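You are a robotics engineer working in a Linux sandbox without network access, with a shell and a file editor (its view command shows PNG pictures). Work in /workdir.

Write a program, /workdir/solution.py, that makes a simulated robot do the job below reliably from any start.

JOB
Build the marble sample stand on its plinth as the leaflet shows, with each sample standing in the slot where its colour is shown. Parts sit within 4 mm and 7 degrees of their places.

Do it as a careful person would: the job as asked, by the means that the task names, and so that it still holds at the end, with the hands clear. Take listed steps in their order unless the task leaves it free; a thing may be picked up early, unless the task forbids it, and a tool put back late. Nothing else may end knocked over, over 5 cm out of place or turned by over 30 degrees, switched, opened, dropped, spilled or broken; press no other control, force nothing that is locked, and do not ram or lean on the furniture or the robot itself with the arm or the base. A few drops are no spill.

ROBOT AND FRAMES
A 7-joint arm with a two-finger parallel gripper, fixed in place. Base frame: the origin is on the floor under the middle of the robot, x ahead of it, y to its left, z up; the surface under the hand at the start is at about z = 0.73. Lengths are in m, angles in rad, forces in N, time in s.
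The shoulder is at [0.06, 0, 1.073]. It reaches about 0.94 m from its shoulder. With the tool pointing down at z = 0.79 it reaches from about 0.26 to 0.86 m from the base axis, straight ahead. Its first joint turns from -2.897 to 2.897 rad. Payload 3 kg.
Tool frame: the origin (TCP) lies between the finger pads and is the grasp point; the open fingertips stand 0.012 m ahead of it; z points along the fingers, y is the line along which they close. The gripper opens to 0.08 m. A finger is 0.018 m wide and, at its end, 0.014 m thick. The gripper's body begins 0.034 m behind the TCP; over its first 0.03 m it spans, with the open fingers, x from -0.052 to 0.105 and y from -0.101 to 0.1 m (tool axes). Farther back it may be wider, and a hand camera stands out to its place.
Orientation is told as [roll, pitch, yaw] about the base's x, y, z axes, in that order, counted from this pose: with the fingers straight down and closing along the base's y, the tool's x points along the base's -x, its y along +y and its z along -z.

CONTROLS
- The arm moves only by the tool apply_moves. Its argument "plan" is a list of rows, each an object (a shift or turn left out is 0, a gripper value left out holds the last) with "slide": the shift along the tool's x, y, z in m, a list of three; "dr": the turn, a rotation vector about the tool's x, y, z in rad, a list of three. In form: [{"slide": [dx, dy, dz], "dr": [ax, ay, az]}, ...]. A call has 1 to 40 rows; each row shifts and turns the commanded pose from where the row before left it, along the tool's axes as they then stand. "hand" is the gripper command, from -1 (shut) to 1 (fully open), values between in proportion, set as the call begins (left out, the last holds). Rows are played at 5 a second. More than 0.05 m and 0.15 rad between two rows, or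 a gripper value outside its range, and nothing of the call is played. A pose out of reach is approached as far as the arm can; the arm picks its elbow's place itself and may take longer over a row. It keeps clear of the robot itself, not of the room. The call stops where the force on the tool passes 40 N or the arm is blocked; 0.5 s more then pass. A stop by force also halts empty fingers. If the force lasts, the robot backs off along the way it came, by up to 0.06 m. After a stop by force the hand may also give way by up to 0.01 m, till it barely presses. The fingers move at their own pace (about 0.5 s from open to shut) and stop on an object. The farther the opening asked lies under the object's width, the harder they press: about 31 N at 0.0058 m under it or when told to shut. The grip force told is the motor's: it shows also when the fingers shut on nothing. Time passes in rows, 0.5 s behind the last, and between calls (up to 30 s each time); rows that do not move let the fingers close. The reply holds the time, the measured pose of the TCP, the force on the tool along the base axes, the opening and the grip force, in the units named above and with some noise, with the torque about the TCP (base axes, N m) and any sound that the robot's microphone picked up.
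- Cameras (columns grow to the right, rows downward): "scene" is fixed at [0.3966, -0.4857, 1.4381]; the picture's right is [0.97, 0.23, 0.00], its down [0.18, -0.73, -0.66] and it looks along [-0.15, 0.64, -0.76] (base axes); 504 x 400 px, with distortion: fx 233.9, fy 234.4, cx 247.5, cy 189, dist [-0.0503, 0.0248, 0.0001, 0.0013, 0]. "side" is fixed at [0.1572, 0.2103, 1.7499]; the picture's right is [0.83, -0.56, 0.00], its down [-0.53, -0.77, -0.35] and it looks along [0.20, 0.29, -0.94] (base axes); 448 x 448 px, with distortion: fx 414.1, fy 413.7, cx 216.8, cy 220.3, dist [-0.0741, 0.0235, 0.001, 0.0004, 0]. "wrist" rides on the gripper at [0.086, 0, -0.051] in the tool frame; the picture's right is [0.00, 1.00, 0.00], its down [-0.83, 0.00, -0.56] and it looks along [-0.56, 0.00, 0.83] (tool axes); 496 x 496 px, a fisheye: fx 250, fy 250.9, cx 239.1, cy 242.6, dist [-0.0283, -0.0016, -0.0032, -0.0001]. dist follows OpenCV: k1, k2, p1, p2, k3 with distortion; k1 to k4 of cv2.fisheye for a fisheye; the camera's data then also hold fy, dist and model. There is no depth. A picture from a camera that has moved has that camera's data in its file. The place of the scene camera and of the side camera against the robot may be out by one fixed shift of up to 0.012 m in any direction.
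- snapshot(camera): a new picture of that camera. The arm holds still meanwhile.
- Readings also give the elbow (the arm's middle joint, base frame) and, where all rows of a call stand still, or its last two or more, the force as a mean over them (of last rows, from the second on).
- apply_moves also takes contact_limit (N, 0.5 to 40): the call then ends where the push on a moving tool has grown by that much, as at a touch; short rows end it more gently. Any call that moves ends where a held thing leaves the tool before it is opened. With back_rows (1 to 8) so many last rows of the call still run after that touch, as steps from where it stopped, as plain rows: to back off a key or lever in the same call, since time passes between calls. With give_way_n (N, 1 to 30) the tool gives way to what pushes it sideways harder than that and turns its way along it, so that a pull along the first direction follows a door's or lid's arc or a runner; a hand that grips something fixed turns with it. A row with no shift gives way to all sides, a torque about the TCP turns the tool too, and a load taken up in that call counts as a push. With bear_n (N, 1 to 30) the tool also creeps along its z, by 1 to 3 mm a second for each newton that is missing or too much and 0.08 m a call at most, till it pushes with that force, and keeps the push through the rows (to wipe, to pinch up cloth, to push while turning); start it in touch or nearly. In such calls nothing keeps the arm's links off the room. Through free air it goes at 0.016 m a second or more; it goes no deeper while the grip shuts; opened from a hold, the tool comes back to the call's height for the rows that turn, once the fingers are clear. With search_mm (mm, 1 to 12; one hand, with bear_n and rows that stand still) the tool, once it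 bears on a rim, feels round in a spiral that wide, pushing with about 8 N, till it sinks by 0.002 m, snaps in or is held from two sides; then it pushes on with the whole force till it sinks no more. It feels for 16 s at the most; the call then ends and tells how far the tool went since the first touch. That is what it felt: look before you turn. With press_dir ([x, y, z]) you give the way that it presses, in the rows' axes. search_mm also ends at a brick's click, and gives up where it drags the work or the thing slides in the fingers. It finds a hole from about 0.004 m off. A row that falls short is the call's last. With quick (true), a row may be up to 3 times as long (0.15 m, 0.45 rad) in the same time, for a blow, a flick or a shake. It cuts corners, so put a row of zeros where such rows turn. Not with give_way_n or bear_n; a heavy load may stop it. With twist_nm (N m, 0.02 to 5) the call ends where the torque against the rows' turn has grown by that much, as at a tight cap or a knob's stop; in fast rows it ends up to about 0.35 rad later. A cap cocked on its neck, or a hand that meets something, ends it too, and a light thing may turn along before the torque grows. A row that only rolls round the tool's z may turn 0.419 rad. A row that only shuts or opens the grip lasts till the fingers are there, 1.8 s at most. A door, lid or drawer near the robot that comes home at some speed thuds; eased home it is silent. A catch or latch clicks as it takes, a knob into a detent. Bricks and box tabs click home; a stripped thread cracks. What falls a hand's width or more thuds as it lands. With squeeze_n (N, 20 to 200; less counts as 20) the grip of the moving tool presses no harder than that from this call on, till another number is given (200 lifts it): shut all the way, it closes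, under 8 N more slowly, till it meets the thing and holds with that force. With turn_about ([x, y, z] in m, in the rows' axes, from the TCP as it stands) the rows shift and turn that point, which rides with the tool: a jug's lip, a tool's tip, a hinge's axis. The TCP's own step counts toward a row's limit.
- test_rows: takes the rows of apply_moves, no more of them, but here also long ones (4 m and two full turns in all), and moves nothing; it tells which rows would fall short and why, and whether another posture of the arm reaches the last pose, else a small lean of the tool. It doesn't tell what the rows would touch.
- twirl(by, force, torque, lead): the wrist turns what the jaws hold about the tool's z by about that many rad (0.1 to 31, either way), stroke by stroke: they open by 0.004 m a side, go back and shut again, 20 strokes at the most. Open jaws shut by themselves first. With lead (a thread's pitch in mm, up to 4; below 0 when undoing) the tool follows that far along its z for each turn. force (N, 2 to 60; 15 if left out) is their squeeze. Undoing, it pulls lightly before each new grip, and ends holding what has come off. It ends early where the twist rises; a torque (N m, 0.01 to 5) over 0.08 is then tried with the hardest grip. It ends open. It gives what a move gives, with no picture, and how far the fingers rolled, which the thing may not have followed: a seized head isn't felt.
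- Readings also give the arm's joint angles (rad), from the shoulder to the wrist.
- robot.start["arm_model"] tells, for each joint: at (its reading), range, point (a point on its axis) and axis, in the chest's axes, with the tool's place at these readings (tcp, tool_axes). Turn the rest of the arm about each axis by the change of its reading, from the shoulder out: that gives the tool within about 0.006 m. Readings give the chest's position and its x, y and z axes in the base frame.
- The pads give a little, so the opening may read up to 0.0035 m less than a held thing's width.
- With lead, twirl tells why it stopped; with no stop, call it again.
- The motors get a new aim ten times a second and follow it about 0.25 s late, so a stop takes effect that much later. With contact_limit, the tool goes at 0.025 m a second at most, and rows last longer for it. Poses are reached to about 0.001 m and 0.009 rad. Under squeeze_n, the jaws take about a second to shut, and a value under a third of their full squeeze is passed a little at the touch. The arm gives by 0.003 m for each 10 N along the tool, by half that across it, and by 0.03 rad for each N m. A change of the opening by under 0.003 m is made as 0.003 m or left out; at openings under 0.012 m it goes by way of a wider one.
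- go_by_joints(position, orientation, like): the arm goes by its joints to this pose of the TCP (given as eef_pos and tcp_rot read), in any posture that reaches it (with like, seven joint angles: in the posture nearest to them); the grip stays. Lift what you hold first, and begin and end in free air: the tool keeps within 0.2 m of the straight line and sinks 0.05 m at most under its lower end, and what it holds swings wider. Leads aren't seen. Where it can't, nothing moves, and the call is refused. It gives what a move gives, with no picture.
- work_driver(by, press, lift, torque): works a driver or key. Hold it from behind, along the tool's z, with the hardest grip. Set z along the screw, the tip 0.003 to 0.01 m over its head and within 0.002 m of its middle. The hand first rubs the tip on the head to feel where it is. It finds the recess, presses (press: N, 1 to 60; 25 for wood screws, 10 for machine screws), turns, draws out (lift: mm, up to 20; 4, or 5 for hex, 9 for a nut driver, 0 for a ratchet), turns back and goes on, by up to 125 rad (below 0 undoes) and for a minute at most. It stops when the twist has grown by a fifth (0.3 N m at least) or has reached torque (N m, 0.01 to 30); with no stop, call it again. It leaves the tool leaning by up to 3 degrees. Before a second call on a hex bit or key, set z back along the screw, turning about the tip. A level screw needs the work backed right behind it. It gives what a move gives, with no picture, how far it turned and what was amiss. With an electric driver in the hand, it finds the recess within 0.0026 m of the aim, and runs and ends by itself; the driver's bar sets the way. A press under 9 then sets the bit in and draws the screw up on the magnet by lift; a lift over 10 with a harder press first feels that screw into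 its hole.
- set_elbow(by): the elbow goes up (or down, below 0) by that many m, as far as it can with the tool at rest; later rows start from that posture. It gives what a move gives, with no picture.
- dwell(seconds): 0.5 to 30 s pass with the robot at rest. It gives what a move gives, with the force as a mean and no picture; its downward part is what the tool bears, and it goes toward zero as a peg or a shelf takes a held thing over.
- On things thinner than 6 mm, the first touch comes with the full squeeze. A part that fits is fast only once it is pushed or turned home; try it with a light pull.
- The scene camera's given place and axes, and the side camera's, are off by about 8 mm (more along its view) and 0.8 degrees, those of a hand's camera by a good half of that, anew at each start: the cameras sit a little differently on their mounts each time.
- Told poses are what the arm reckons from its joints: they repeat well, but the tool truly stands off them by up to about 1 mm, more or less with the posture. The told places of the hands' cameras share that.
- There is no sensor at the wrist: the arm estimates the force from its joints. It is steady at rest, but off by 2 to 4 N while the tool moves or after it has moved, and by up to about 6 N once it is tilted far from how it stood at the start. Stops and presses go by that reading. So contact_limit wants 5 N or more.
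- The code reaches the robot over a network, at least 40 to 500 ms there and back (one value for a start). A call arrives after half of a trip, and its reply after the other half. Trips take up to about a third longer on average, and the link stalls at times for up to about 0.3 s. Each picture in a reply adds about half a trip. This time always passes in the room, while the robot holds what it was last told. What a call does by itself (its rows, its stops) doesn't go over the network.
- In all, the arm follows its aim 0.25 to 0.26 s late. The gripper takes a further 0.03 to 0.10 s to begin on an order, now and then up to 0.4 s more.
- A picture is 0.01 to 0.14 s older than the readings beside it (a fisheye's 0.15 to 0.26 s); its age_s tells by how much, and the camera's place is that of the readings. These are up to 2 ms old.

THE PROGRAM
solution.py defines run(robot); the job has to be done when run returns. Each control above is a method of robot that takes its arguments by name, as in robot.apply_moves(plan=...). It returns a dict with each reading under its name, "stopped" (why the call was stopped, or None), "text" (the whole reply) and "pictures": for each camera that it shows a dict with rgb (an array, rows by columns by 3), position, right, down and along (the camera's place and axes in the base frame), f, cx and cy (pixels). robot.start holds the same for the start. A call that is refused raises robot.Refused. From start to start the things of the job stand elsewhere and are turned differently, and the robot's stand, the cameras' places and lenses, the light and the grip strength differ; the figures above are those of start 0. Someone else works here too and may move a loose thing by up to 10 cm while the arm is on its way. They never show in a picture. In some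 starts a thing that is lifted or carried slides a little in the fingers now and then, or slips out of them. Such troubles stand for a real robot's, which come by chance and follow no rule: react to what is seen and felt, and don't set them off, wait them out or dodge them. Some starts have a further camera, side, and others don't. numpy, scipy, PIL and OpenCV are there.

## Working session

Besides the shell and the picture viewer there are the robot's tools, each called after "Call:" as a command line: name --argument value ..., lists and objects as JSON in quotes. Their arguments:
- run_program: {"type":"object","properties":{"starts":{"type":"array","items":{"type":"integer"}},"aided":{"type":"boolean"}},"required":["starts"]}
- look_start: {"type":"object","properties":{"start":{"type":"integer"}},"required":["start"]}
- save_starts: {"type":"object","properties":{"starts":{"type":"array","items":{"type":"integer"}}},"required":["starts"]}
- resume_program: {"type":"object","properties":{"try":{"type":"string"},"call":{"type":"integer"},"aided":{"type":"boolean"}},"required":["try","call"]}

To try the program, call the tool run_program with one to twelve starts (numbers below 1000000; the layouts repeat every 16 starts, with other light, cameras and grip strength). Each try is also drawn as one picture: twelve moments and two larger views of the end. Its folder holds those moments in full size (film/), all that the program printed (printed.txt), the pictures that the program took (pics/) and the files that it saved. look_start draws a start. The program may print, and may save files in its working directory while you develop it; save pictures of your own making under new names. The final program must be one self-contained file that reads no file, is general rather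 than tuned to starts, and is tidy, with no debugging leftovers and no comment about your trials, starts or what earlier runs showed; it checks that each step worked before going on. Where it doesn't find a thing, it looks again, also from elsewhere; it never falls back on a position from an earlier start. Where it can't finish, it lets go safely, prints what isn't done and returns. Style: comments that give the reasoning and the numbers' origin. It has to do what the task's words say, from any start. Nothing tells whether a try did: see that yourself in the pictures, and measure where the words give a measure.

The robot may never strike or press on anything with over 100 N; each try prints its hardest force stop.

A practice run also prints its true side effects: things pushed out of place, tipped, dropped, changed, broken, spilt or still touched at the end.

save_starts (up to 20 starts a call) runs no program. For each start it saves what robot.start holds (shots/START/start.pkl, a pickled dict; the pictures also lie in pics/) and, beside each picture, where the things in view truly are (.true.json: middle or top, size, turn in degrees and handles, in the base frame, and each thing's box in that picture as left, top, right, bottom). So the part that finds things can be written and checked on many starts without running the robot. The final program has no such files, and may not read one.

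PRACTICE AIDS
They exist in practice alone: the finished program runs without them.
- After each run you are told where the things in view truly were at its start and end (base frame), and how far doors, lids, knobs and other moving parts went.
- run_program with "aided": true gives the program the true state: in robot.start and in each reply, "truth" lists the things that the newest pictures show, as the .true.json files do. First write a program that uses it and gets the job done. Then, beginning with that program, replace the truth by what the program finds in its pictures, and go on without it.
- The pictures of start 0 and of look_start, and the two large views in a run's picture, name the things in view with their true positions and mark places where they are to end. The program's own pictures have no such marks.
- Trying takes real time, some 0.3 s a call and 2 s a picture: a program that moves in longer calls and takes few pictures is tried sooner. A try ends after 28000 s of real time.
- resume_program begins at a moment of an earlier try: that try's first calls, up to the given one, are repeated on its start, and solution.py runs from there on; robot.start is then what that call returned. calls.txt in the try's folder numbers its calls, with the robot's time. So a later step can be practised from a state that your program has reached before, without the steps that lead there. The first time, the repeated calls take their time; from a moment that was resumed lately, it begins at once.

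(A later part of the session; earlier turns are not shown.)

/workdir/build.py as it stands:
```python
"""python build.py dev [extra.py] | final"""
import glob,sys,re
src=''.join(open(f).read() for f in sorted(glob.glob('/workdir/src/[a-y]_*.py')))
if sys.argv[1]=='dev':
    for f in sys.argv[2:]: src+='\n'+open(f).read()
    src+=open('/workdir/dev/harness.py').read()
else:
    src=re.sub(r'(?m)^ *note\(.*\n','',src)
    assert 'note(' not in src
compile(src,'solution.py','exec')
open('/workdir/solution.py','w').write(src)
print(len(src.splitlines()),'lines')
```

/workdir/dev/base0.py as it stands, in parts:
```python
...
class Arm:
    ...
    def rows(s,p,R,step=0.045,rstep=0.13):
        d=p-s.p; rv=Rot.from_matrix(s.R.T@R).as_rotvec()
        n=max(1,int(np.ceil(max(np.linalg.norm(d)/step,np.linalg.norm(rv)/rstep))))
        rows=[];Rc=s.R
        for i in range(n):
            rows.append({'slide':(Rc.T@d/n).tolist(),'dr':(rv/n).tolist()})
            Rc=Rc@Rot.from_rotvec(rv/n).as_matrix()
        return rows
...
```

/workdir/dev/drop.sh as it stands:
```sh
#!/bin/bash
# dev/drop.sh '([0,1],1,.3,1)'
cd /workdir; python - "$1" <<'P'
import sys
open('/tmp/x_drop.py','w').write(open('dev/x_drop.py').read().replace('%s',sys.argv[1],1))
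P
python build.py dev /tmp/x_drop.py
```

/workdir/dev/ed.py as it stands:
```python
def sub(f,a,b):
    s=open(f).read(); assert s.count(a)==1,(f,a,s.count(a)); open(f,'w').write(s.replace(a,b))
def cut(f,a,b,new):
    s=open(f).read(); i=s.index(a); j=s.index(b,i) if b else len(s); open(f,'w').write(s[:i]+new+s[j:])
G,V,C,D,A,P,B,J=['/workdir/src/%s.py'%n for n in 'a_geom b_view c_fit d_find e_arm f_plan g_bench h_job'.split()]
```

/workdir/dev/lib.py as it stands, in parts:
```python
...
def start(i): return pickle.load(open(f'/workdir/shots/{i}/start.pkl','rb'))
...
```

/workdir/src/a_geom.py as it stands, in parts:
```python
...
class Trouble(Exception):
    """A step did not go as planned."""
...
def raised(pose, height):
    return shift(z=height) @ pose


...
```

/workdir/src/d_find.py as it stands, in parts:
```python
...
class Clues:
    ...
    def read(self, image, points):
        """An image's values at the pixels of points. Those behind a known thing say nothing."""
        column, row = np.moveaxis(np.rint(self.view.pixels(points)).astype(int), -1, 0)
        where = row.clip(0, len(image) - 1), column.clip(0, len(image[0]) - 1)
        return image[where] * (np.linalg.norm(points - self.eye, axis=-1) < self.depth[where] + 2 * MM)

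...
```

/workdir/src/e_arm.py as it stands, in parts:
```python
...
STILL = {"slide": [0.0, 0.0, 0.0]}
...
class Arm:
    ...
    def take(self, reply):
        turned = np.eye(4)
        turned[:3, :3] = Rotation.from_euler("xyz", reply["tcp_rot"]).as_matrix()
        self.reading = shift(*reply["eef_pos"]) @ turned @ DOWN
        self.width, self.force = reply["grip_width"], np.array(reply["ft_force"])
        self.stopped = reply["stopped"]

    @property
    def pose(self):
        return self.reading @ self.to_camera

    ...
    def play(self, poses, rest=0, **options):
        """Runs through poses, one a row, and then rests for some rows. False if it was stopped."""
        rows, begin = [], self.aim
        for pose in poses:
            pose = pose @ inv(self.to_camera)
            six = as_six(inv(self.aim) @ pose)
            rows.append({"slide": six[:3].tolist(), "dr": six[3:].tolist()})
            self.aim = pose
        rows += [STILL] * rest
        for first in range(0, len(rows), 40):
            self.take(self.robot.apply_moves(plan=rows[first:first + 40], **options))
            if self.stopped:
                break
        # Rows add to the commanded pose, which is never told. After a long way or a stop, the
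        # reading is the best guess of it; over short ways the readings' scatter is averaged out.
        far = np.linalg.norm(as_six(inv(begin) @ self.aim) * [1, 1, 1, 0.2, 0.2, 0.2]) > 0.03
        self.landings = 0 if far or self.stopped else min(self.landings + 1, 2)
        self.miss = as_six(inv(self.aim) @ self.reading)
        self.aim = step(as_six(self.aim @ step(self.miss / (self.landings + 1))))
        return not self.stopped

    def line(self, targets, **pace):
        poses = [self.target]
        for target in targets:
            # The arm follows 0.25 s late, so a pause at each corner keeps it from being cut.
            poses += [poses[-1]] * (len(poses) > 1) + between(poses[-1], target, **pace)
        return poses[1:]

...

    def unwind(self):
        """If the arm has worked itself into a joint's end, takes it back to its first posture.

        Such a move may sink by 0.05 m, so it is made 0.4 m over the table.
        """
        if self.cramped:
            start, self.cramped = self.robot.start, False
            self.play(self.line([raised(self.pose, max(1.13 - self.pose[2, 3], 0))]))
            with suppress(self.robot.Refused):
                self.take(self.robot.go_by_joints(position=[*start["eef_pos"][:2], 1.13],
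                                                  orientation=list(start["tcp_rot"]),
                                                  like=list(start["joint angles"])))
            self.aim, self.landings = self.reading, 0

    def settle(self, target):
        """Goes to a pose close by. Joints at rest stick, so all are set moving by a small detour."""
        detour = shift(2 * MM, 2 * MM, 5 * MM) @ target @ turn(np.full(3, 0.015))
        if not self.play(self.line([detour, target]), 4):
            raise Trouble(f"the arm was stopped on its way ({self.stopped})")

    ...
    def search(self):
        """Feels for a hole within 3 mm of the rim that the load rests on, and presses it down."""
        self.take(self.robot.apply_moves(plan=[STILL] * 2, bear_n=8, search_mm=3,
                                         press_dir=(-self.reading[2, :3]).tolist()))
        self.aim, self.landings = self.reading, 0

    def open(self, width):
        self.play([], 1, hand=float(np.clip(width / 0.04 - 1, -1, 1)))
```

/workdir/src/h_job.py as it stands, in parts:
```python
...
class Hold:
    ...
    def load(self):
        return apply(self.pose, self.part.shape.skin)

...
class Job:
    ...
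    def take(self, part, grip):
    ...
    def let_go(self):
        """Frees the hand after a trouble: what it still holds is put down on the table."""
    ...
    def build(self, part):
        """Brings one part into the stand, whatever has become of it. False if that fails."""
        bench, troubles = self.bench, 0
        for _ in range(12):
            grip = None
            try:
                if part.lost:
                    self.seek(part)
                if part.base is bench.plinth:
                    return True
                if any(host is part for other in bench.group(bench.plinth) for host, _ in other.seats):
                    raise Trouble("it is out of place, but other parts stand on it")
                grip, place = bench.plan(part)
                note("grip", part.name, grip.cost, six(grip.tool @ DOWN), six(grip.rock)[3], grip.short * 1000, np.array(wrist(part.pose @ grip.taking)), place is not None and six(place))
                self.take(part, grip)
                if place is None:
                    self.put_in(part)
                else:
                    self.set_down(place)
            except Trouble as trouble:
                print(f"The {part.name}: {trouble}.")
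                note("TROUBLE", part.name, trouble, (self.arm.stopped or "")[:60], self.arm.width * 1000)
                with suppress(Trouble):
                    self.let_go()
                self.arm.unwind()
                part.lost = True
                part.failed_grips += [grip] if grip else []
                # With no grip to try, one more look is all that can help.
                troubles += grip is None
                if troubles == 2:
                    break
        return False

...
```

```bash
cd /workdir && cat src/d_find.py
```

```text
def tones(rgb):
    """Colour as red and blue against green, and lightness, all as logarithms."""
    logs = np.log(np.asarray(rgb, np.float32) + 8)
    return np.stack([logs[..., 0] - logs[..., 1], logs[..., 2] - logs[..., 1], logs.mean(-1)], -1)


def tones_at(view, points):
    """The tones of points against the table's in the same picture, which cancels the light."""
    return tones(sample_image(view.rgb, view.pixels(points))) - view.table


def table_tone(view, middle):
    """The commonest tone of the table within 0.3 m of a point on it."""
    offsets = lattice(spread(-0.3, 0.3, 0.012), spread(-0.3, 0.3, 0.012), [0.0])
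    points = middle + offsets[np.linalg.norm(offsets, axis=1) < 0.3]
    points = points[view.open_to(points)]
    if len(points) < 50:
        return np.median(tones(view.rgb)[100:-100, 100:-100].reshape(-1, 3), 0)
    seen = tones(sample_image(view.rgb, view.pixels(points)))
    scaled = seen / (0.03, 0.03, 0.2)
    near = ((scaled[::4, None] - scaled) ** 2).sum(2) < 1
    return np.median(seen[near[near.sum(1).argmax()]], 0)


def like(tone, scatter):
    """A test of how well tones match one material, from 0 to 1."""
    return lambda seen: 1 / (1 + ((((seen - tone) / scatter) ** 2).sum(-1) / 4) ** 2)


# The kit's materials. Shade changes lightness much and colour little, hence the scatters.
GREEN_STONE = like((-0.26, 0.13, -0.2), (0.04, 0.04, 0.3))
PALE_WOOD = like((0.10, -0.24, 0.05), (0.04, 0.06, 0.25))
DARK_WOOD = like((0.19, -0.16, -0.9), (0.07, 0.07, 0.3))
GREEN_PAINT = like((-0.32, 0.03, -0.6), (0.07, 0.06, 0.3))
PAPER = like((-0.07, 0.03, 0.5), (0.06, 0.07, 0.22))
BARE = like((0.0, -0.04, -0.25), (0.04, 0.07, 0.3))     # the table and the holders


def anything(seen):
    """The test for what has all colours: the leaflet's pictures."""
    return np.ones(seen.shape[:-1])


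def candidates(views, middle, radius, probes, yaws, count):
    """The best poses on a level for a pattern of colours, as (score, pose), best first.

    Each probe is (points in the thing's frame, test, weight). The pattern is tried every 5 mm
    within radius of middle, whose height it keeps, and at each of the yaws.
    """
    cell = 5 * MM
    half = int(max(np.linalg.norm(p[:, :2], axis=1).max() for p, _, _ in probes) / cell) + 2
    n = int(radius / cell) + half
    axis = np.arange(-n, n + 1) * cell
    floor = middle + lattice(axis, axis, [0.0])
    layers = []
    for points, test, weight in probes:
        for height in np.unique(points[:, 2]):
            spots = floor + height * Z
            total, sight = np.zeros(len(spots)), np.full(len(spots), 1e-6)
            for view in views:
                share = view.open_to(spots) / ((spots - view.camera[:3, 3]) ** 2).sum(1) ** 2
                total += share * test(tones_at(view, spots))
                sight += share
            layers.append(((total / sight).reshape(len(axis), -1).astype(np.float32),
                           points[points[:, 2] == height], weight / len(points)))
    best, best_yaw = np.full((len(axis),) * 2, -np.inf), np.zeros((len(axis),) * 2)
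    for yaw in yaws:
        score = 0
        for image, points, weight in layers:
            kernel = np.zeros((2 * half + 1,) * 2, np.float32)
            at = np.rint(apply(turn(Z * yaw), points)[:, :2] / cell).astype(int) + half
            np.add.at(kernel, tuple(at.T), weight)
            score = score + cv2.filter2D(image, -1, kernel, borderType=cv2.BORDER_CONSTANT)
        best_yaw[score > best] = yaw
        best = np.maximum(best, score)
    best, best_yaw = best.ravel(), best_yaw.ravel()
    best[np.linalg.norm(floor - middle, axis=1) > radius] = -np.inf
    found = []
    while len(found) < count and best.max() > 0.05:
        k = best.argmax()
        found.append((best[k], shift(*floor[k]) @ turn(Z * best_yaw[k])))
        best[np.linalg.norm(floor - floor[k], axis=1) < 0.03] = -np.inf
    return found


def patch(half_x, half_y, z):
    return lattice(spread(-half_x, half_x, 5), spread(-half_y, half_y, 5), [z]) * MM


def repeated(points, poses):
    return np.vstack([apply(pose, points) for pose in poses]).round(4)


def placed(body, pose):
    """A body, a list of (shape, pose in the body's frame), put at a pose."""
    return [(shape, pose @ inner) for shape, inner in body]


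def pattern(body, test):
    """Probes for a body of one material: points inside it show that, and points round it don't."""
    points = np.vstack([apply(pose, shape.skin) for shape, pose in body])
    low, high = points.min(0), points.max(0)
    grid = lattice(*[spread(low[k] - 0.025, high[k] + 0.025, 5 * MM) for k in (0, 1)],
                   np.linspace(low[2], high[2], 5)[[1, 3]])
    away = np.min([distance(shape.solids, apply(inv(pose), grid)) for shape, pose in body], 0)
    return [(grid[away < 0], test, 1), (grid[(away > 12 * MM) & (away < 22 * MM)], test, -0.8)]


def covered(seen):
    return 1 - BARE(seen)


# A full rack: nine spots that are not bare wood, with bare lanes between and round them.
LANES = [shift(x * MM, -30 * MM, -12 * MM) for x in (-121, -41, 41, 121)]
RACK_PATTERN = [(repeated(patch(20, 3, 47), SAMPLES_HELD), covered, 1),
                (repeated(patch(115, 2, 35), [HEADER_HELD]), covered, 0.3),
                (repeated(patch(5, 70, 35), LANES), covered, -1.3)]
# The leaflet's blank margins and the blank band under its upper pictures, with no paper in front.
SHEET = turn(-X * LEAFLET_LEAN)
LEAFLET_PATTERN = [
    (repeated(lattice(spread(-205, 205, 8), [0], [8, 152]) * MM, [SHEET]), PAPER, 0.6),
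    (repeated(lattice([-203, 203], [0], [40, 80, 120]) * MM, [SHEET]), PAPER, 0.4),
    (repeated(lattice([-222, 222], [0], [8, 40]) * MM, [SHEET]), PAPER, -0.3),
    (patch(200, 5, 0) - 14 * MM * Y, PAPER, -0.7)]
FULL_RACK = [(RACK, HERE), (HEADER, HEADER_HELD)] + [(SAMPLE, pose) for pose in SAMPLES_HELD]
FULL_HOLDER = [(CHEEK_HOLDER, HERE)] + [(CHEEK, pose) for pose in CHEEKS_HELD]


def find(views, body, probes, middle, radius, yaws, others=(), count=5):
    """Looks for a body on a level, by colour and then by edges. Gives the fits, best first."""
    fits = []
    for score, pose in candidates(views, middle, radius, probes, yaws, count):
        # Far views blur and near ones differ by the mount's error, so the two nearest are used.
        near = [v for v in views if v.open_to(apply(pose, patch(60, 60, 0))).mean() > 0.6]
        near = sorted(near, key=lambda v: np.linalg.norm(v.camera[:3, 3] - pose[:3, 3]))[:2]
        if near:
            # Colour tells least about a long thing's place along itself.
            fit = best_fit(Fit(near, placed(body, pose), pose, loose(30, 2, 0.01, 10), others,
                               loose(12, 0, 0, 7), (x * MM, 0, 0, 0, 0, 0)) for x in (0, -20, 20))
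            fit.score = score
            fits.append(fit)
    return sorted(fits, key=lambda fit: -fit.merit - 0.3 * fit.score)


class Clues:
    """What each pixel of a view says of a lost part, by its colour and by the edge that it is on.

    The colour clue goes up to 1 where a pixel has the part's colour, and down to -1 where it has
    that of the known thing there. The edge clue is the squared gradient as a complex number, so
    that both sides of an edge agree and the veins of the marble cancel out.
    """

    BLURS = (4, 2, 1)       # px

    def __init__(self, view, part, things, table):
        self.view, self.eye, size = view, view.camera[:3, 3], view.rgb.shape[:2]
        pixels = lattice(*map(np.arange, size))[:, ::-1]
        self.rays, seen = view.rays(pixels), (tones(view.rgb) - view.table).reshape(-1, 3)
        depth, known = (table - self.eye[2]) / np.minimum(self.rays[:, 2], -1e-6), BARE(seen)
        for boxes, pose, looks in ([(view.hand_boxes, view.hand, anything)]
                                   + [(t.shape.solids, t.pose, t.looks) for t in things]):
            reached = entry(boxes, apply(inv(pose), self.eye), self.rays @ pose[:3, :3], MM)
            nearer = reached < depth
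            depth[nearer], known[nearer] = reached[nearer], looks(seen[nearer])
        self.depth = (depth * view.inside(pixels)).reshape(size)
        own = part.looks(seen).reshape(size)
        # A stretch of its colour that is much larger than the part is the floor or the wall.
        length = np.ptp(part.shape.bounds, axis=1).max() / 0.33 * view.focal[0]
        wide = cv2.blur(own, (int(2.5 * length),) * 2)
        self.sign = (own - np.maximum(known.reshape(size), wide).clip(0.2)) * (self.depth > 0)

        logs = cv2.GaussianBlur(log_light(view.light), (0, 0), 0.6)
        rows, columns = np.gradient(np.dstack([logs.mean(2), 2 * tint_of(logs)]), axis=(0, 1))
        square = ((columns + 1j * rows) ** 2).sum(2)
        # Strong and faint edges count alike, but only those beside the part's colour count.
        square *= (cv2.dilate(cv2.blur(self.sign, (3, 3)), np.ones((9, 9))).clip(0.05, 0.5)
                   / (cv2.GaussianBlur(np.abs(square), (0, 0), 2) + 0.06 ** 2))
        self.colours = {px: cv2.GaussianBlur(self.sign, (0, 0), px) for px in self.BLURS}
        self.edges = {px: px * cv2.GaussianBlur(np.dstack([square.real, square.imag]), (0, 0), px)
                      @ (1, 1j) for px in self.BLURS}

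    def read(self, image, points):
        """An image's values at the pixels of points. Those behind a known thing say nothing."""
        column, row = np.moveaxis(np.rint(self.view.pixels(points)).astype(int), -1, 0)
        where = row.clip(0, len(image) - 1), column.clip(0, len(image[0]) - 1)
        return image[where] * (np.linalg.norm(points - self.eye, axis=-1) < self.depth[where] + 2 * MM)

    def colour(self, points, blur=1):
        return self.read(self.colours[blur], points)

    def edge(self, middles, runs, blur):
        """How many pixels of edge there are along straight pieces."""
        along = (self.view.pixels(middles + runs / 2) - self.view.pixels(middles - runs / 2)) @ (1, 1j)
        return -(self.read(self.edges[blur], middles) * along.conj() ** 2).real / (abs(along) + 1e-6)

    def pointing(self, heights):
        """Points at the given heights, on the rays of pixels that speak for the part."""
        odds = self.sign.clip(1e-3).ravel().astype(float) ** 3
        rays = self.rays[RANDOM.choice(len(odds), len(heights), p=odds / odds.sum())]
        return self.eye + rays * ((heights - self.eye[2]) / np.minimum(rays[:, 2], -0.1))[:, None]


class Hunt:
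    """Tries out many poses of a lost part at once, as turns and places of its centre."""

    def __init__(self, clues, shape, middle, radius):
        self.clues, self.shape, self.middle, self.radius = clues, shape, middle, radius
        points = RANDOM.uniform(*shape.bounds.T, (1000, 3))
        points = points[distance(shape.solids, points) < 0] - shape.centre
        self.volume = np.ptp(shape.bounds, axis=1).prod() * len(points) / 1000
        self.points, self.scatter = points[:100], np.cov(points.T)
        self.pieces = RANDOM.permutation(len(shape.middle))[:120]

    def score(self, turns, places, blur):
        """The part's colour over its outlines plus its edges, 8 square pixels counting as one."""
        shape, back, total = self.shape, turns.transpose(0, 2, 1), 0
        points = self.points @ back + places[:, None]
        middles, faces = shape.middle[self.pieces] - shape.centre, shape.faces[self.pieces]
        runs = shape.run[self.pieces] @ back
        for clue in self.clues:
            eye = np.einsum("nk,nkj->nj", clue.eye - places, turns)
            side = np.sqrt((eye @ np.linalg.inv(12 * self.scatter) * eye).sum(1) / (eye ** 2).sum(1))
            colour = (clue.colour(points, blur) / ((points - clue.eye) ** 2).sum(2)).mean(1)
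            total += colour * side * self.volume * clue.view.focal[0] ** 2 / 8
            facing = (faces @ eye.T > (faces * middles[:, None]).sum(2, keepdims=True)).any(1).T
            edges = clue.edge(middles @ back + places[:, None], runs, blur)
            total += (edges * facing).mean(1) * len(shape.middle)
        return np.where(np.linalg.norm(places - self.middle, axis=1) < self.radius, total, -np.inf)

    def guess(self, rest, count):
        """Poses near a way of resting, on the table or on something up to 25 mm high."""
        turns = (Rotation.from_rotvec(Z * RANDOM.uniform(0, 2 * np.pi, (count, 1)))
                 * Rotation.from_rotvec(RANDOM.laplace(0, 7 * DEG, (count, 3)))).as_matrix()
        turns = turns @ rest[:3, :3]
        spots = (turns @ RANDOM.choice(self.points, count)[..., None])[..., 0]
        heights = (self.middle[2] + apply(rest, self.shape.centre)[2] + spots[:, 2]
                   + RANDOM.uniform(-20 * MM, 30 * MM, count).clip(0))
        shares = np.array_split(heights, len(self.clues))
        return turns, np.vstack(list(map(Clues.pointing, self.clues, shares))) - spots

    def improve(self, turns, places, size, blur, tries=12):
        """Jolts each pose about one of its points, by about size at its ends, and keeps the best."""
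        count = len(turns)
        turns, places = np.repeat(turns, tries, 0), np.repeat(places, tries, 0)
        jolts = RANDOM.laplace(0, size, (len(turns), 6))
        jolts[::tries] = 0
        arms = 2 * np.sqrt(self.scatter.trace() - self.scatter.diagonal())
        turned = turns @ Rotation.from_rotvec(jolts[:, 3:] / arms).as_matrix()
        pivots = RANDOM.choice(self.points, len(turns))[..., None]
        places = places + jolts[:, :3] / 2 + ((turns - turned) @ pivots)[..., 0]
        scores = self.score(turned, places, blur)
        best = scores.reshape(count, tries).argmax(1) + tries * np.arange(count)
        return turned[best], places[best], scores[best]

    @staticmethod
    def select(turns, places, scores, count):
        """The best poses that differ from one another."""
        scores, kept = scores.copy(), []
        while len(kept) < count and scores.max() > -np.inf:
            kept.append(scores.argmax())
            scores[(np.linalg.norm(places - places[kept[-1]], axis=1) < 5 * MM)
                   & (np.abs(turns - turns[kept[-1]]).max((1, 2)) < 0.2)] = -np.inf
        return turns[kept], places[kept]

    def poses(self, rests):
        """The likeliest poses, best first: ever fewer of them are improved by ever finer steps."""
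        guesses = [self.guess(rest, 6000 // len(rests)) for rest in rests]
        turns, places = map(np.concatenate, zip(*guesses))
        scores = self.score(turns, places, 4)
        for count, size, blur in ((80, 5, 4), (50, 3, 4), (40, 2.5, 2), (25, 1.5, 2), (15, 1, 1)):
            turns, places = self.select(turns, places, scores, count)
            if not len(turns):
                return []
            for _ in range(10):
                turns, places, scores = self.improve(turns, places, size * MM, blur)
        return [shift(*place) @ turn(Rotation.from_matrix(axes).as_rotvec()) @ shift(*-self.shape.centre)
                for axes, place in zip(*self.select(turns, places, scores, 8))]


def calibrate(views, plinth):
    """Finds how the camera really sits on the hand: then all views agree where the plinth is."""
    seen, sigma = [], loose(10, 10, 1.5, 3)
    for view in views:
        fit = Fit([view], [(PLINTH, plinth)], plinth, sigma, span=loose(12, 0, 0, 2))
        fit = Fit([view], [(PLINTH, fit.pose)], fit.pose, sigma)
        if fit.support > 0.6 and fit.count > 60:
            seen.append((view.told, inv(view.camera) @ fit.pose))
    if len(seen) < 4:
        raise Trouble("the plinth shows in too few pictures")

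    def poses(x):
        return step(x[:6]), level(plinth) @ step(np.r_[x[6:9], 0, 0, x[9]])

    def misfit(x):
        # Told poses are good to about 0.5 mm and 0.2 degrees, and the mount to 5 mm and 0.5.
        error, where = poses(x)
        rows = [as_six(inv(where) @ told @ error @ local) / loose(0.5, 0.5, 0.25, 0.12)
                for told, local in seen]
        return np.r_[np.ravel(rows), x[:6] / loose(5, 5, 0.5, 0.5)]

    best = least_squares(misfit, np.zeros(10), x_scale=1e-3, loss="soft_l1")
    note("calib", len(seen), six(poses(best.x)[0]), poses(best.x)[1][:3, 3] * 1000, np.sqrt(np.mean(best.fun ** 2)))
    return poses(best.x)


# Where the leaflet's picture of the finished stand shows the samples' faces (mm across and up the
# sheet): front, middle and back row, each from left to right.
SHOWN = [(-32, 43), (-7, 40), (18, 37), (-27, 67), (-2, 64), (23, 62), (-22, 90), (3, 88), (29, 85)]
SWATCH = lattice(spread(-6, 6, 2), [0], spread(-5, 5, 2)) * MM
SAMPLE_TOP = patch(21, 3, 50)


def colour_at(views, points, others=()):
    """The median tone of some points, from the nearest view that shows them."""
    for view in sorted(views, key=lambda v: np.linalg.norm(v.camera[:3, 3] - points[0])):
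        seen = view.open_to(points, others)
        if seen.mean() > 0.7:
            return np.median(tones_at(view, points[seen]), 0)
    raise Trouble("a colour can't be seen")


def match_colours(shown, found):
    """Which of the found colours each shown one is, and by how much any swap would be worse."""
    # Print and stone are lit differently, so each set is counted from its own mean.
    shown, found = [(c - np.mean(c, 0)) * (1, 1, 0.6) for c in (shown, found)]
    cost = ((shown[:, None] - found) ** 2).sum(2)
    order = linear_sum_assignment(cost)[1]
    cost = cost[:, order]
    swap = cost + cost.T - cost.diagonal() - cost.diagonal()[:, None]
    return order, swap[np.triu_indices(len(order), 1)].min()
```

```bash
cd /workdir && ls runs | tr '\n' ' ' && echo && grep -H "TROUBLE" runs/01[5-9]*/notes.txt runs/02[01]*/notes.txt | grep -i "slipped\|show in the f" | cut -c1-150
```

```text
002_start3 003_start9 004_start11 005_start9 006_start9 007_start16 007_start19 007_start24 007_start31 008_start9 009_start20 009_start27 009_start9 010_start20 011_start20 012_start20 013_start21 013_start32 013_start35 013_start47 014_start48 014_start49 014_start50 014_start52 014_start53 014_start54 014_start55 014_start56 014_start57 014_start58 014_start60 014_start61 015_start48 016_start52 016_start53 016_start54 017_start35 017_start57 017_start60 017_start61 018_start100 018_start101 018_start102 018_start103 018_start104 018_start105 018_start106 018_start107 019_start108 019_start109 019_start110 019_start111 019_start112 019_start113 019_start114 019_start115 020_start116 020_start117 020_start118 020_start119 020_start120 020_start121 021_start112 021_start131 021_start133 021_start143 022_start122 022_start123 022_start124 022_start125 022_start126 022_start127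 022_start128 022_start129 
runs/020_start116/notes.txt:[228] TROUBLE header it doesn't show in the fingers stopped in row 12: the force on the tool changed by as much  5.6
```

```bash
cd /workdir && cat dev/x_drop.py && cat dev/plan_test.py && cat dev/check.py
```

```text
# ---- dev: lets parts fall on purpose, to practise the recovery
import os as _os
DROP = %s      # part indices to drop, index after which to stop, share of drops in carry
_rng = np.random.default_rng(int.from_bytes(_os.urandom(4), 'little'))
_st = {'job': None, 'todo': {}, 'armed': None}
_play, _take, _build = Arm.play, Job.take, Job.build
class _Done(BaseException): pass
def _newtake(self, part, grip):
    k = self.bench.parts.index(part)
    _st['job'] = self; _st['armed'] = None
    if k in DROP[0] and k not in _st['todo'] and _rng.random() < DROP[3]:
        _st['todo'][k] = 1
        _st['armed'] = dict(kind='carry' if _rng.random() < DROP[2] else 'lift', h=_rng.uniform(.022, .05), rows=int(_rng.integers(2, 11)), z0=None)
    elif k in DROP[0]: _st['todo'][k] = 1
    return _take(self, part, grip)
def _newplay(self, poses, rest=0, **o):
    a = _st['armed']; job = _st['job']
    if a and job.hold and len(poses) and 'contact_limit' not in o:
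        if a['kind'] == 'lift':
            _play(self, between(self.target, raised(self.target, a['h'] - .022)))
            more = between(self.target, raised(self.target, .015))
        elif a['z0'] is None:
            a['z0'] = 1
            return _play(self, poses, rest, **o)
        else:
            n = min(a['rows'], len(poses) - 1)
            _play(self, poses[:n]); more = poses[n:n + 2]
        _st['armed'] = None
        note('DROP', job.hold.part.name, a['kind'], a['h'] * 1000, a['rows'], six(self.pose @ job.hold.pose))
        _play(self, more, 1, hand=float(np.clip((self.width + .006) / .04 - 1, -1, 1)))
        _play(self, [], 2, hand=-1)
        self.stopped = 'dev drop: the held thing left the tool'
        return False
    return _play(self, poses, rest, **o)
def _newbuild(self, part):
    if self.bench.parts.index(part) > DROP[1]: raise _Done()
    return _build(self, part)
Arm.play, Job.take, Job.build = _newplay, _newtake, _newbuild
_run0 = run
def run(robot):
    _st.update(job=None, todo={}, armed=None)
    try: _run0(robot)
    except _Done: print('dev: done')
# plans all grips and routes on the 16 layouts from the truth, with no robot
exec(open('/workdir/dev/lib.py').read())
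import time
LEAF={3:(.442,.784,-47),0:(.366,.822,-35),15:(.364,.868,-44),8:(.573,.706,-53),9:(.781,.279,-87.6)}
PL={15:(.423,.564,-45),1:(.648,-.1,-90),3:(.529,.458,-45),7:(.4875,.4935,-45),13:(.648,-.1,-90),14:(.529,.458,-45)}
class FakeArm:
    width=.08
    def go(s,*t,**k): s.pose=t[-1]; s.way.append(len(t))
    def open(s,w): s.width=w
def world(i):
    global colour_at,match_colours
    T=truth(i);g=lambda n:[t for t in T if t['name']==n]
    j=Job.__new__(Job);j.arm=FakeArm();j.arm.way=[];b=j.bench=Bench(j.arm)
    P=tpose(g('stand plinth')[0],.752) if g('stand plinth') else shift(*PL[i][:2],.752)@turn(Z*PL[i][2]*DEG)
    b.plinth=Part('plinth',PLINTH,P,GREEN_STONE)
    rack=tpose(g('header sign')[0],.736)@inv(HEADER_HELD)
    cs=sorted(g('stepped cheek'),key=lambda t:-t['centre'][1]);holder=tpose(cs[0],.736)@inv(CHEEKS_HELD[0])
    leaf=shift(*LEAF[i][:2],.733)@turn(Z*LEAF[i][2]*DEG) if i in LEAF else shift(5,5,0)
    old=colour_at,match_colours
    colour_at=lambda *a:np.zeros(3);match_colours=lambda *a:([4,8,6,7,2,1,5,0,3],1)
    b.list_parts([],rack,holder,leaf,*[tpose(t,.754) for t in g('slotted rail')])
    colour_at,match_colours=old
    j.arm.pose=P@looking_at(0,0,0,300,75,15)
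    return j
def carry(j,p,out):
    b=j.bench
    for k in range(5):
        g,place=b.plan(p);tool=p.pose@g.taking
        out.append('%s(%s t%d r%d %.3f%s)'%(p.name[:4] if p.shape is not SAMPLE else 's',','.join('%d'%round(x*1000) for x in g.tool[:3,3]),round(np.degrees(np.arccos(min(1,-tool[2,2])))),round(six(g.rock)[3]),wrist(tool)[0],'' if place is None else ' RELAY'))
        j.travel(over(tool,.04),g.opening);j.bench.hold=Hold(p,g,tool);p.base=None;j.arm.pose=raised(tool,.05);j.arm.width=g.width
        end=p.goal() if place is None else place
        j.travel(raised(end,SINK[p.shape]+.02 if place is None else .025)@g.tool)
        j.bench.hold=None;p.pose=end;p.lost=False;j.arm.pose=raised(end@g.tool,.045+g.short);j.arm.width=g.release
        if place is None: p.base=b.plinth;return
    raise Trouble('relays without end')
if __name__=='__main__':
  note=lambda *a:None
  for i in map(int,sys.argv[1:]):
    j=world(i);out=[];t=time.time()
    for p in j.bench.parts:
        try: carry(j,p,out)
        except Trouble as e: out.append('!!'+p.name+str(e));j.bench.hold=None;p.pose=p.goal();p.lost=False
    print(i,round(time.time()-t),' '.join(out))
exec(open('/workdir/dev/lib.py').read())
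# usage: check.py RUN : final errors from the last truth, slides and slips seen in the truth
T={'black':(-62,-58,765),'yellow':(0,-58,765),'green':(62,-58,765),'red':(-62,-12,807),'white':(0,-12,807),'blue':(62,-12,807),'brown':(-62,34,849),'pink':(0,34,849),'grey':(62,34,849),'header':(0,66,903)}
def tool(r):
    R=np.eye(4);R[:3,:3]=Rotation.from_euler('xyz',r['tcp_rot']).as_matrix();return shift(*r['eef_pos'])@R@DOWN
for d in sorted(glob.glob('/workdir/runs/%03d_start*'%int(sys.argv[1])),key=lambda d:int(d.split('start')[-1])):
    L=pickle.load(open(d+'/log.pkl','rb'));ev=[];ref=None;n0=0
    for i,(n,k,r) in enumerate(L):
        if 'eef_pos' not in r or 'truth' not in r: continue
        if k.get('hand',0)>-1 and 'hand' in k: ref=None
        if r.get('stopped') and 'left the tool' in r['stopped']:
            t=[t for t in r['truth'] if t['name']==nm];t=min(t,key=lambda t:np.linalg.norm(np.array(t['centre'])-r['eef_pos'])) if t else {}
            ev.append('[%d] SLIP %s (+%d calls, up %.0f) -> %s tilt %s'%(i,nm.split()[0],i-n0,(r['eef_pos'][2]-z0)*1000,t.get('centre'),t.get('tilt')));ref=None
        if k.get('hand')==-1 and r['grip_width']>.003:
            t=min([t for t in r['truth'] if 'holder' not in t['name'] and 'plinth' not in t['name']],key=lambda t:np.linalg.norm(np.array(t['centre'])-r['eef_pos']))
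            nm=t['name'];ref=apply(inv(tool(r)),np.array(t['centre']));n0=i;z0=r['eef_pos'][2];tl=t['tilt']
        elif ref is not None:
            ts=[t for t in r['truth'] if t['name']==nm]
            if ts:
                ps=[apply(inv(tool(r)),np.array(t['centre'])) for t in ts];j=np.argmin([np.linalg.norm(p-ref) for p in ps]);p=ps[j]
                if np.linalg.norm(p-ref)>.002 and np.linalg.norm(p-ref)<.05:
                    ev.append('[%d] slide %s (+%d%s) %s tilt %s>%s'%(i,nm.split()[0],i-n0,' feel' if 'contact_limit' in k else '',((p-ref)*1000).round(1),tl,ts[j]['tilt']));ref=p
                tl=ts[j]['tilt']
    last={}
    for n,k,r in L[-6:]:
        for t in r.get('truth',[]): last.setdefault(t['name'],{})[tuple(np.round(t['centre'],2))]=t
    bad=[];worst=0
    if 'stand plinth' in last:
        p=list(last['stand plinth'].values())[-1];F=inv(shift(*p['centre'][:2])@turn(Z*p['yaw']*DEG))
        for nm,want in [(k,[v]) for k,v in T.items()]+[('stepped',[(-104,20,823),(104,20,823)]),('rail',[(0,-12,782),(0,34,824)])]:
            got=[apply(F,np.array(t['centre']))*1000 for n,ts in last.items() if nm in n for t in ts.values()]
            for w in want:
                e=min([np.linalg.norm(g-w) for g in got],default=99)
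                if e>4: bad.append(nm)
                else: worst=max(worst,e)
    N=open(d+'/notes.txt').read()
    print(d.split('/')[-1],'calls',len(L),'worst %.1f'%worst,'BAD' if bad else 'ok',len(bad) or '','downs',N.count('] down '),'troubles',N.count('TROUBLE'))
    for e in ev: print('    ',e)
```

```bash
cd /workdir && grep -H "TROUBLE" runs/01[3-9]*/notes.txt runs/02[01]*/notes.txt | sed 's/runs.//; s/notes.txt//' | cut -c1-140 | grep -v "020_" | head -70
```

```text
013_start21/:[192] TROUBLE centre sample of the front row it is not where it was None 59.7
013_start21/:[212] TROUBLE centre sample of the front row it is not where it was None 23.8
013_start21/:[238] TROUBLE centre sample of the front row it doesn't show in the fingers None 11.9
013_start35/:[27] TROUBLE left cheek the arm was stopped on its way (stopped in row 2: the held thing left the tool; the commanded pose is n
013_start35/:[38] TROUBLE left cheek it can't be found None 80.0
013_start35/:[44] TROUBLE left cheek it is not where it was None 23.9
013_start35/:[57] TROUBLE left cheek there is no room to grip it None 80.0
013_start35/:[65] TROUBLE left cheek it can't be found None 80.0
013_start35/:[69] TROUBLE left cheek there is no room to grip it None 80.0
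013_start35/:[77] TROUBLE left cheek there is no room to grip it None 80.0
014_start49/:[195] TROUBLE centre sample of the front row it is not where it was None 60.5
014_start49/:[235] TROUBLE centre sample of the front row it doesn't show in the fingers None 11.9
014_start50/:[258] TROUBLE centre sample of the front row it is not where it was None 59.4
014_start53/:[149] TROUBLE header it doesn't show in the fingers None 5.6
014_start53/:[171] TROUBLE header it doesn't show in the fingers stopped in row 27: the force on the tool changed by as much as was asked; t
014_start53/:[185] TROUBLE header the hand met something on its way down stopped in row 13: the force on the tool changed by as much as was 
014_start53/:[192] TROUBLE header there is no room to grip it None 79.9
014_start53/:[196] TROUBLE header there is no room to grip it None 79.9
014_start53/:[200] TROUBLE header there is no room to grip it None 79.9
014_start53/:[204] TROUBLE header there is no room to grip it None 79.9
014_start54/:[64] TROUBLE front rail it is not where it was None 39.7
014_start54/:[143] TROUBLE header it doesn't show in the fingers None 5.7
014_start54/:[168] TROUBLE header it has not stayed in its seat None 11.6
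014_start55/:[153] TROUBLE header it doesn't show in the fingers None 5.4
014_start55/:[272] TROUBLE header it does not go in None 5.4
014_start56/:[141] TROUBLE header it has not stayed in its seat None 12.4
014_start57/:[199] TROUBLE centre sample of the front row it does not come up stopped in row 5: the held thing left the tool; the commanded 
014_start60/:[79] TROUBLE front rail the arm was stopped on its way (stopped in row 2: the held thing left the tool; the commanded pose is n
014_start60/:[142] TROUBLE header it has not stayed in its seat None 11.6
014_start61/:[91] TROUBLE back rail it does not come up stopped in row 8: the held thing left the tool; the commanded pose is now the measur
014_start61/:[102] TROUBLE back rail the arm was stopped on its way (stopped in row 2: the held thing left the tool; the commanded pose is n
014_start61/:[105] TROUBLE back rail there is no room to grip it None 79.9
014_start61/:[107] TROUBLE back rail there is no room to grip it None 79.9
014_start61/:[109] TROUBLE back rail there is no room to grip it None 79.9
014_start61/:[111] TROUBLE back rail there is no room to grip it None 79.9
014_start61/:[113] TROUBLE back rail there is no room to grip it None 79.9
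016_start52/:[196] TROUBLE header it has not stayed in its seat None 11.5
016_start53/:[287] TROUBLE left sample of the back row it has not stayed in its seat None 55.6
016_start54/:[141] TROUBLE header it has not stayed in its seat None 11.6
017_start35/:[151] TROUBLE left sample of the front row it does not come up stopped in row 8: the held thing left the tool; the commande 4.0
017_start35/:[225] TROUBLE centre sample of the front row the arm was stopped on its way (stopped in row 2: the held thing left the tool; th
017_start35/:[365] TROUBLE centre sample of the back row the arm was stopped on its way (stopped in row 2: the held thing left the tool; the
017_start57/:[70] TROUBLE front rail it is not where it was  39.8
017_start57/:[87] TROUBLE front rail the arm was stopped on its way (stopped in row 8: the held thing left the tool; the commanded pose is n
017_start57/:[104] TROUBLE front rail the arm was stopped on its way (stopped in row 4: the held thing left the tool; the commanded pose is 
017_start57/:[151] TROUBLE back rail the arm was stopped on its way (stopped in row 5: the held thing left the tool; the commanded pose is n
017_start60/:[204] TROUBLE centre sample of the front row the arm was stopped on its way (stopped in row 12: the held thing left the tool; t
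017_start60/:[257] TROUBLE centre sample of the middle row the arm was stopped on its way (stopped in row 2: the held thing left the tool; t
017_start61/:[212] TROUBLE left sample of the middle row the arm was stopped on its way (stopped in row 2: the held thing left the tool; the
018_start100/:[27] TROUBLE left cheek the arm was stopped on its way (dev drop: the held thing left the tool) dev drop: the held thing left 
018_start100/:[71] TROUBLE right cheek the arm was stopped on its way (dev drop: the held thing left the tool) dev drop: the held thing left
018_start101/:[29] TROUBLE left cheek the arm was stopped on its way (dev drop: the held thing left the tool) dev drop: the held thing left 
018_start101/:[65] TROUBLE left cheek it can't be found  79.7
018_start101/:[87] TROUBLE left cheek it can't be found  79.7
018_start102/:[27] TROUBLE left cheek the arm was stopped on its way (dev drop: the held thing left the tool) dev drop: the held thing left 
018_start102/:[69] TROUBLE right cheek the arm was stopped on its way (dev drop: the held thing left the tool) dev drop: the held thing left
018_start102/:[85] TROUBLE right cheek the arm fell short of its aim  79.8
018_start102/:[86] TROUBLE right cheek the arm fell short of its aim  79.8
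018_start103/:[27] TROUBLE left cheek the arm was stopped on its way (dev drop: the held thing left the tool) dev drop: the held thing left 
018_start103/:[69] TROUBLE right cheek the arm was stopped on its way (dev drop: the held thing left the tool) dev drop: the held thing left
018_start104/:[27] TROUBLE left cheek the arm was stopped on its way (dev drop: the held thing left the tool) dev drop: the held thing left 
018_start104/:[69] TROUBLE right cheek the arm was stopped on its way (dev drop: the held thing left the tool) dev drop: the held thing left
018_start104/:[88] TROUBLE right cheek it is not where it was  23.8
018_start104/:[107] TROUBLE right cheek it is not where it was  23.8
018_start105/:[29] TROUBLE left cheek the arm was stopped on its way (dev drop: the held thing left the tool) dev drop: the held thing left 
018_start105/:[59] TROUBLE left cheek it can't be found  80.0
018_start105/:[99] TROUBLE left cheek it can't be found  80.0
018_start106/:[29] TROUBLE left cheek the arm was stopped on its way (dev drop: the held thing left the tool) dev drop: the held thing left 
018_start106/:[73] TROUBLE right cheek the arm was stopped on its way (dev drop: the held thing left the tool) dev drop: the held thing left
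018_start107/:[29] TROUBLE left cheek the arm was stopped on its way (dev drop: the held thing left the tool) dev drop: the held thing left 
```

```bash
cd /workdir && for r in 17 19 21; do python dev/check.py $r | grep -v "slide.*+1 feel" | cut -c1-150; done
```

```text
017_start35 calls 402 worst 1.6 ok  downs 14 troubles 3
     [151] SLIP black (+1 calls, up 22) -> [0.319, 0.666, 0.761] tilt 0
     [187] slide green (+4) [ 1.9 -1.   4.7] tilt 0>0
     [225] SLIP yellow (+2 calls, up 50) -> [0.416, 0.346, 0.755] tilt 0
     [269] slide red (+12) [ 0.5 -0.5  5.1] tilt 2>2
     [365] SLIP pink (+2 calls, up 50) -> [0.217, 0.696, 0.768] tilt 21
017_start57 calls 484 worst 1.4 ok  downs 17 troubles 4
     [87] SLIP slotted (+4 calls, up 139) -> [0.567, -0.245, 0.742] tilt 0
     [104] SLIP slotted (+4 calls, up 78) -> [0.551, -0.247, 0.742] tilt 1
     [151] SLIP slotted (+4 calls, up 120) -> [0.401, -0.204, 0.744] tilt 90
     [266] slide black (+4) [ 1.2 -0.6  4.3] tilt 0>0
     [284] slide green (+4) [0.6 0.2 4.2] tilt 0>0
017_start60 calls 348 worst 1.9 ok  downs 13 troubles 2
     [89] slide slotted (+10 feel) [-1.9 -0.5  0.2] tilt 0>0
     [204] SLIP yellow (+4 calls, up 37) -> [0.381, 0.523, 0.765] tilt 1
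     [257] SLIP white (+2 calls, up 49) -> [0.198, 0.608, 0.761] tilt 0
017_start61 calls 362 worst 1.4 ok  downs 14 troubles 1
     [212] SLIP red (+2 calls, up 50) -> [0.661, 0.191, 0.761] tilt 0
     [269] slide white (+4) [-0.4  0.2  2.2] tilt 0>1
     [295] slide brown (+10) [ 2.3 -0.2  3.3] tilt 0>0
019_start108 calls 131 worst 0.9 BAD 12 downs 2 troubles 2
019_start109 calls 160 worst 0.0 BAD 12 downs 2 troubles 2
019_start110 calls 224 worst 0.5 BAD 12 downs 2 troubles 3
     [171] slide stepped (+3) [-0.7 -0.3  3.1] tilt 90>87
     [172] slide stepped (+4 feel) [-0.1  1.3 -2.3] tilt 87>90
019_start111 calls 145 worst 0.9 BAD 12 downs 2 troubles 2
     [30] SLIP stepped (+1 calls, up -10) -> [0.254, 0.451, 0.736] tilt 90
     [31] SLIP stepped (+2 calls, up -10) -> [0.254, 0.451, 0.736] tilt 90
019_start112 calls 261 worst 0.8 BAD 12 downs 2 troubles 6
     [140] SLIP stepped (+1 calls, up 16) -> [0.504, 0.535, 0.758] tilt 90
     [163] SLIP stepped (+2 calls, up 50) -> [0.502, 0.537, 0.758] tilt 90
019_start113 calls 167 worst 0.0 BAD 12 downs 2 troubles 2
019_start114 calls 145 worst 0.0 BAD 12 downs 2 troubles 2
019_start115 calls 142 worst 0.7 BAD 12 downs 2 troubles 2
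     [30] SLIP stepped (+1 calls, up -8) -> [0.403, 0.449, 0.758] tilt 90
021_start112 calls 591 worst 1.5 ok  downs 14 troubles 15
     [102] SLIP slotted (+4 calls, up 149) -> [0.492, 0.195, 0.744] tilt 90
     [383] SLIP pink (+4 calls, up 118) -> [0.309, 0.608, 0.777] tilt 3
021_start131 calls 555 worst 1.6 BAD 1 downs 13 troubles 8
     [257] SLIP blue (+4 calls, up 90) -> [0.531, 0.397, 0.777] tilt 90
     [396] SLIP pink (+1 calls, up 23) -> [0.223, 0.691, 0.761] tilt 0
021_start133 calls 333 worst 1.4 ok  downs 14 troubles 0
     [210] slide red (+4) [1.4 0.1 8. ] tilt 0>1
     [297] slide grey (+6) [ 3.1 -0.9  4.7] tilt 2>1
021_start143 calls 366 worst 1.0 ok  downs 14 troubles 1
     [27] SLIP stepped (+2 calls, up 51) -> [0.61, 0.438, 0.832] tilt 11
     [139] slide yellow (+2) [-7.8 -0.5 27.4] tilt 0>0
     [331] slide grey (+4) [ 2.3 -0.5  3.8] tilt 0>0
```

```bash
cd /workdir && python - <<'E'
exec(open('dev/ed.py').read())
sub(A,'''        self.stopped = reply["stopped"]

''','''        self.stopped, self.joints = reply["stopped"], reply["joint angles"]

    def call(self, control, **arguments):
        try:
            self.take(control(**arguments))
        except self.robot.Refused as refusal:
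            self.aim, self.landings = self.reading, 0
            raise Trouble(f"the robot refused a move ({refusal})") from refusal

''')
sub(A,"self.take(self.robot.apply_moves(plan=rows[first:first + 40], **options))","self.call(self.robot.apply_moves, plan=rows[first:first + 40], **options)")
cut(A,'''    def unwind(self):''','''    def settle(''','''    def unwind(self):
        """Takes the arm back to its first posture if it has worked itself into a joint's end, or
        its elbow round to the side. Such a move may sink by 0.05 m, so it is made 0.4 m up."""
        if self.cramped or abs(self.joints[2]) > 1.3:
            start, self.cramped = self.robot.start, False
            with suppress(Trouble):
                if self.play(self.line([raised(self.pose, max(1.13 - self.pose[2, 3], 0))])):
                    self.call(self.robot.go_by_joints, position=[*start["eef_pos"][:2], 1.13],
                              orientation=list(start["tcp_rot"]), like=list(start["joint angles"]))
            self.aim, self.landings = self.reading, 0

''')
sub(A,'''        self.take(self.robot.apply_moves(plan=[STILL] * 2, bear_n=8, search_mm=3,
                                         press_dir=(-self.reading[2, :3]).tolist()))
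''','''        self.call(self.robot.apply_moves, plan=[STILL] * 2, bear_n=8, search_mm=3,
                  press_dir=(-self.reading[2, :3]).tolist())
''')
sub(J,'''            grip = None
            try:
                if part.lost:
''','''            grip = None
            self.arm.unwind()
            try:
                if part.lost:
''')
sub(J,'''                    self.let_go()
                self.arm.unwind()
''','''                    self.let_go()
''')
E
python - <<'E'
import pickle,glob,numpy as np
for d in sorted(glob.glob('/workdir/runs/02[12]*'))+sorted(glob.glob('/workdir/runs/017*')):
    L=pickle.load(open(d+'/log.pkl','rb'))
    j=np.array([r['joint angles'] for n,k,r in L if 'joint angles' in r])
    print(d[-12:],len(j),'j3 range',j[:,2].min().round(2),j[:,2].max().round(2),'share>1.3',(abs(j[:,2])>1.3).mean().round(2),'gbj',sum(n=='go_by_joints' for n,k,r in L))
E
```

```text
021_start112 400 j3 range -0.42 2.56 share>1.3 0.08 gbj 0
021_start131 351 j3 range -2.09 0.28 share>1.3 0.09 gbj 2
021_start133 226 j3 range -0.74 0.31 share>1.3 0.0 gbj 0
021_start143 253 j3 range -0.04 0.76 share>1.3 0.0 gbj 0
022_start122 288 j3 range -0.67 1.01 share>1.3 0.0 gbj 0
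022_start123 531 j3 range -2.49 0.65 share>1.3 0.34 gbj 1
022_start124 331 j3 range -0.44 1.11 share>1.3 0.0 gbj 0
022_start125 368 j3 range -2.36 0.52 share>1.3 0.03 gbj 0
022_start126 315 j3 range -0.53 2.61 share>1.3 0.52 gbj 0
022_start127 302 j3 range -0.02 2.56 share>1.3 0.34 gbj 0
022_start128 271 j3 range -0.45 2.67 share>1.3 0.41 gbj 0
022_start129 291 j3 range -0.96 0.68 share>1.3 0.0 gbj 0
/017_start35 279 j3 range -0.21 0.98 share>1.3 0.0 gbj 0
/017_start57 330 j3 range -1.19 0.99 share>1.3 0.0 gbj 0
/017_start60 237 j3 range -0.31 1.06 share>1.3 0.0 gbj 0
/017_start61 244 j3 range -0.85 0.05 share>1.3 0.0 gbj 0
```

```bash
cd /workdir && (FT=550 timeout 560 python dev/fall_test.py 1 14 '[4]' > /tmp/f1.txt 2>&1 &) ; FT=550 timeout 560 python dev/fall_test.py 2 14 '[4]' > /tmp/f2.txt 2>&1; cat /tmp/f1.txt /tmp/f2.txt | cut -c1-220
```

```text
13 header rest 3 h0.730 gap 24 1s head(0,13,23 t40 r0 0.685 RELAY) head(0,0,42 t60 r0 0.549)
1 header rest 4 h0.730 gap 1 1s !! there is no room to grip it
8 header rest 3 h0.730 gap 9 0s !! there is no room to grip it
7 header rest 3 h0.730 gap 12 1s !! there is no room to grip it
12 header rest 4 h0.730 gap 17 0s !! there is no room to grip it
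11 header rest 4 h0.730 gap 23 2s head(-45,-13,23 t40 r0 0.667 RELAY) head(93,0,34 t40 r0 0.461 RELAY) head(45,0,36 t0 r0 0.356)
0 header rest 3 h0.730 gap 5 0s !! there is no room to grip it
5 header rest 4 h0.730 gap 1 1s !! there is no room to grip it
0 header rest 3 h0.730 gap 1 0s !! there is no room to grip it
14 header rest 3 h0.730 gap 7 1s !! there is no room to grip it
9 header rest 4 h0.730 gap 1 1s !! there is no room to grip it
15 header rest 3 h0.730 gap 3 0s !! there is no room to grip it
11 header rest 4 h0.730 gap 17 3s head(-45,-12,23 t20 r0 0.694 RELAY) head(-45,-13,23 t40 r0 0.450 RELAY) head(-65,0,36 t60 r0 0.482)
11 header rest 3 h0.730 gap 30 1s head(45,13,23 t40 r0 0.688 RELAY) head(65,0,36 t60 r0 0.482)
```

```bash
cd /workdir && cat /tmp/f2.txt | wc -l; cat /tmp/f1.txt | cut -c1-200; grep -H "DROP\|TROUBLE\|found" runs/020*/notes.txt | sed 's/runs.//; s/notes.txt//' | grep header | cut -c1-170
```

```text
14
020_start116/:[143] DROP header carry 28.32 4 [745.56, 290.49, 932.88, -0.07, -0.11, -104.09]
020_start116/:[145] TROUBLE header the arm was stopped on its way (dev drop: the held thing left the tool) dev drop: the held thing left the tool 0.0
020_start116/:[152] found header 0.34 rack [745.08, 288.58, 738.14, -0.06, -0.03, -104.01] [745.1, 288.6, 761.14]
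020_start116/:[228] TROUBLE header it doesn't show in the fingers stopped in row 12: the force on the tool changed by as much  5.6
020_start116/:[240] found header 0.39 None [485.72, 0.03, 734.11, -0.41, -0.06, -89.98] [485.8, 0.15, 757.11]
020_start117/:[143] DROP header lift 43.93 7 [645.73, 288.59, 780.92, 0.43, 0.07, -97.16]
020_start117/:[145] TROUBLE header the arm was stopped on its way (dev drop: the held thing left the tool) dev drop: the held thing left the tool 0.0
020_start117/:[152] found header 0.34 rack [645.85, 289.03, 737.38, 0.13, 0.04, -97.0] [645.83, 288.99, 760.38]
020_start118/:[135] DROP header carry 34.71 5 [367.7, 737.5, 931.58, 3.03, -1.11, -47.98]
020_start118/:[137] TROUBLE header the arm was stopped on its way (dev drop: the held thing left the tool) dev drop: the held thing left the tool 0.0
020_start118/:[160] TROUBLE header it can't be found  79.8
020_start118/:[183] TROUBLE header it can't be found  79.8
020_start119/:[125] DROP header carry 47.03 2 [264.86, 714.19, 857.34, -0.04, 0.18, -41.82]
020_start119/:[127] TROUBLE header the arm was stopped on its way (dev drop: the held thing left the tool) dev drop: the held thing left the tool 0.0
020_start119/:[134] found header 0.43 rack [264.52, 713.95, 735.78, -0.1, -0.01, -41.44] [264.53, 713.99, 758.78]
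020_start119/:[137] TROUBLE header it is not where it was  17.8
020_start119/:[144] found header 0.44 rack [265.42, 713.77, 735.99, 0.17, 0.01, -41.52] [265.4, 713.7, 758.99]
020_start119/:[147] TROUBLE header it is not where it was  18.0
020_start119/:[154] found header 0.44 rack [265.49, 713.74, 735.74, 0.14, -0.01, -41.49] [265.47, 713.69, 758.74]
020_start119/:[157] TROUBLE header it is not where it was  18.0
020_start119/:[164] found header 0.44 rack [265.11, 713.31, 735.02, -0.19, 0.08, -41.53] [265.17, 713.37, 758.02]
020_start120/:[135] DROP header carry 22.85 3 [410.3, 667.18, 894.56, 0.27, 0.07, -48.01]
020_start120/:[137] TROUBLE header the arm was stopped on its way (dev drop: the held thing left the tool) dev drop: the held thing left the tool 0.0
020_start120/:[144] found header 0.36 rack [410.35, 667.93, 736.75, 0.1, 0.18, -47.65] [410.39, 667.87, 759.75]
020_start120/:[148] TROUBLE header the hand met something on its way down stopped in row 10: the force on the tool changed by as much  17.8
020_start120/:[157] found header 0.35 rack [410.57, 668.93, 736.55, 0.21, 0.19, -47.59] [410.61, 668.83, 759.55]
020_start120/:[161] TROUBLE header the hand met something on its way down stopped in row 9: the force on the tool changed by as much a 18.1
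020_start120/:[170] found header 0.36 rack [410.24, 669.08, 736.6, 0.28, 0.11, -47.57] [410.24, 668.96, 759.6]
020_start120/:[174] TROUBLE header the hand met something on its way down stopped in row 9: the force on the tool changed by as much a 18.1
020_start120/:[183] found header 0.34 rack [410.46, 668.53, 735.53, 0.01, 0.14, -47.64] [410.51, 668.51, 758.53]
020_start121/:[129] DROP header lift 29.11 2 [703.42, 330.52, 766.0, -0.1, -0.01, -84.9]
020_start121/:[131] TROUBLE header the arm was stopped on its way (dev drop: the held thing left the tool) dev drop: the held thing left the tool 0.0
020_start121/:[138] found header 0.31 rack [703.18, 330.49, 737.69, -0.0, -0.04, -84.86] [703.18, 330.5, 760.69]
```

```bash
cd /workdir && dev/drop.sh '([4],4,.6,1)'
```

```text
2037 lines
```

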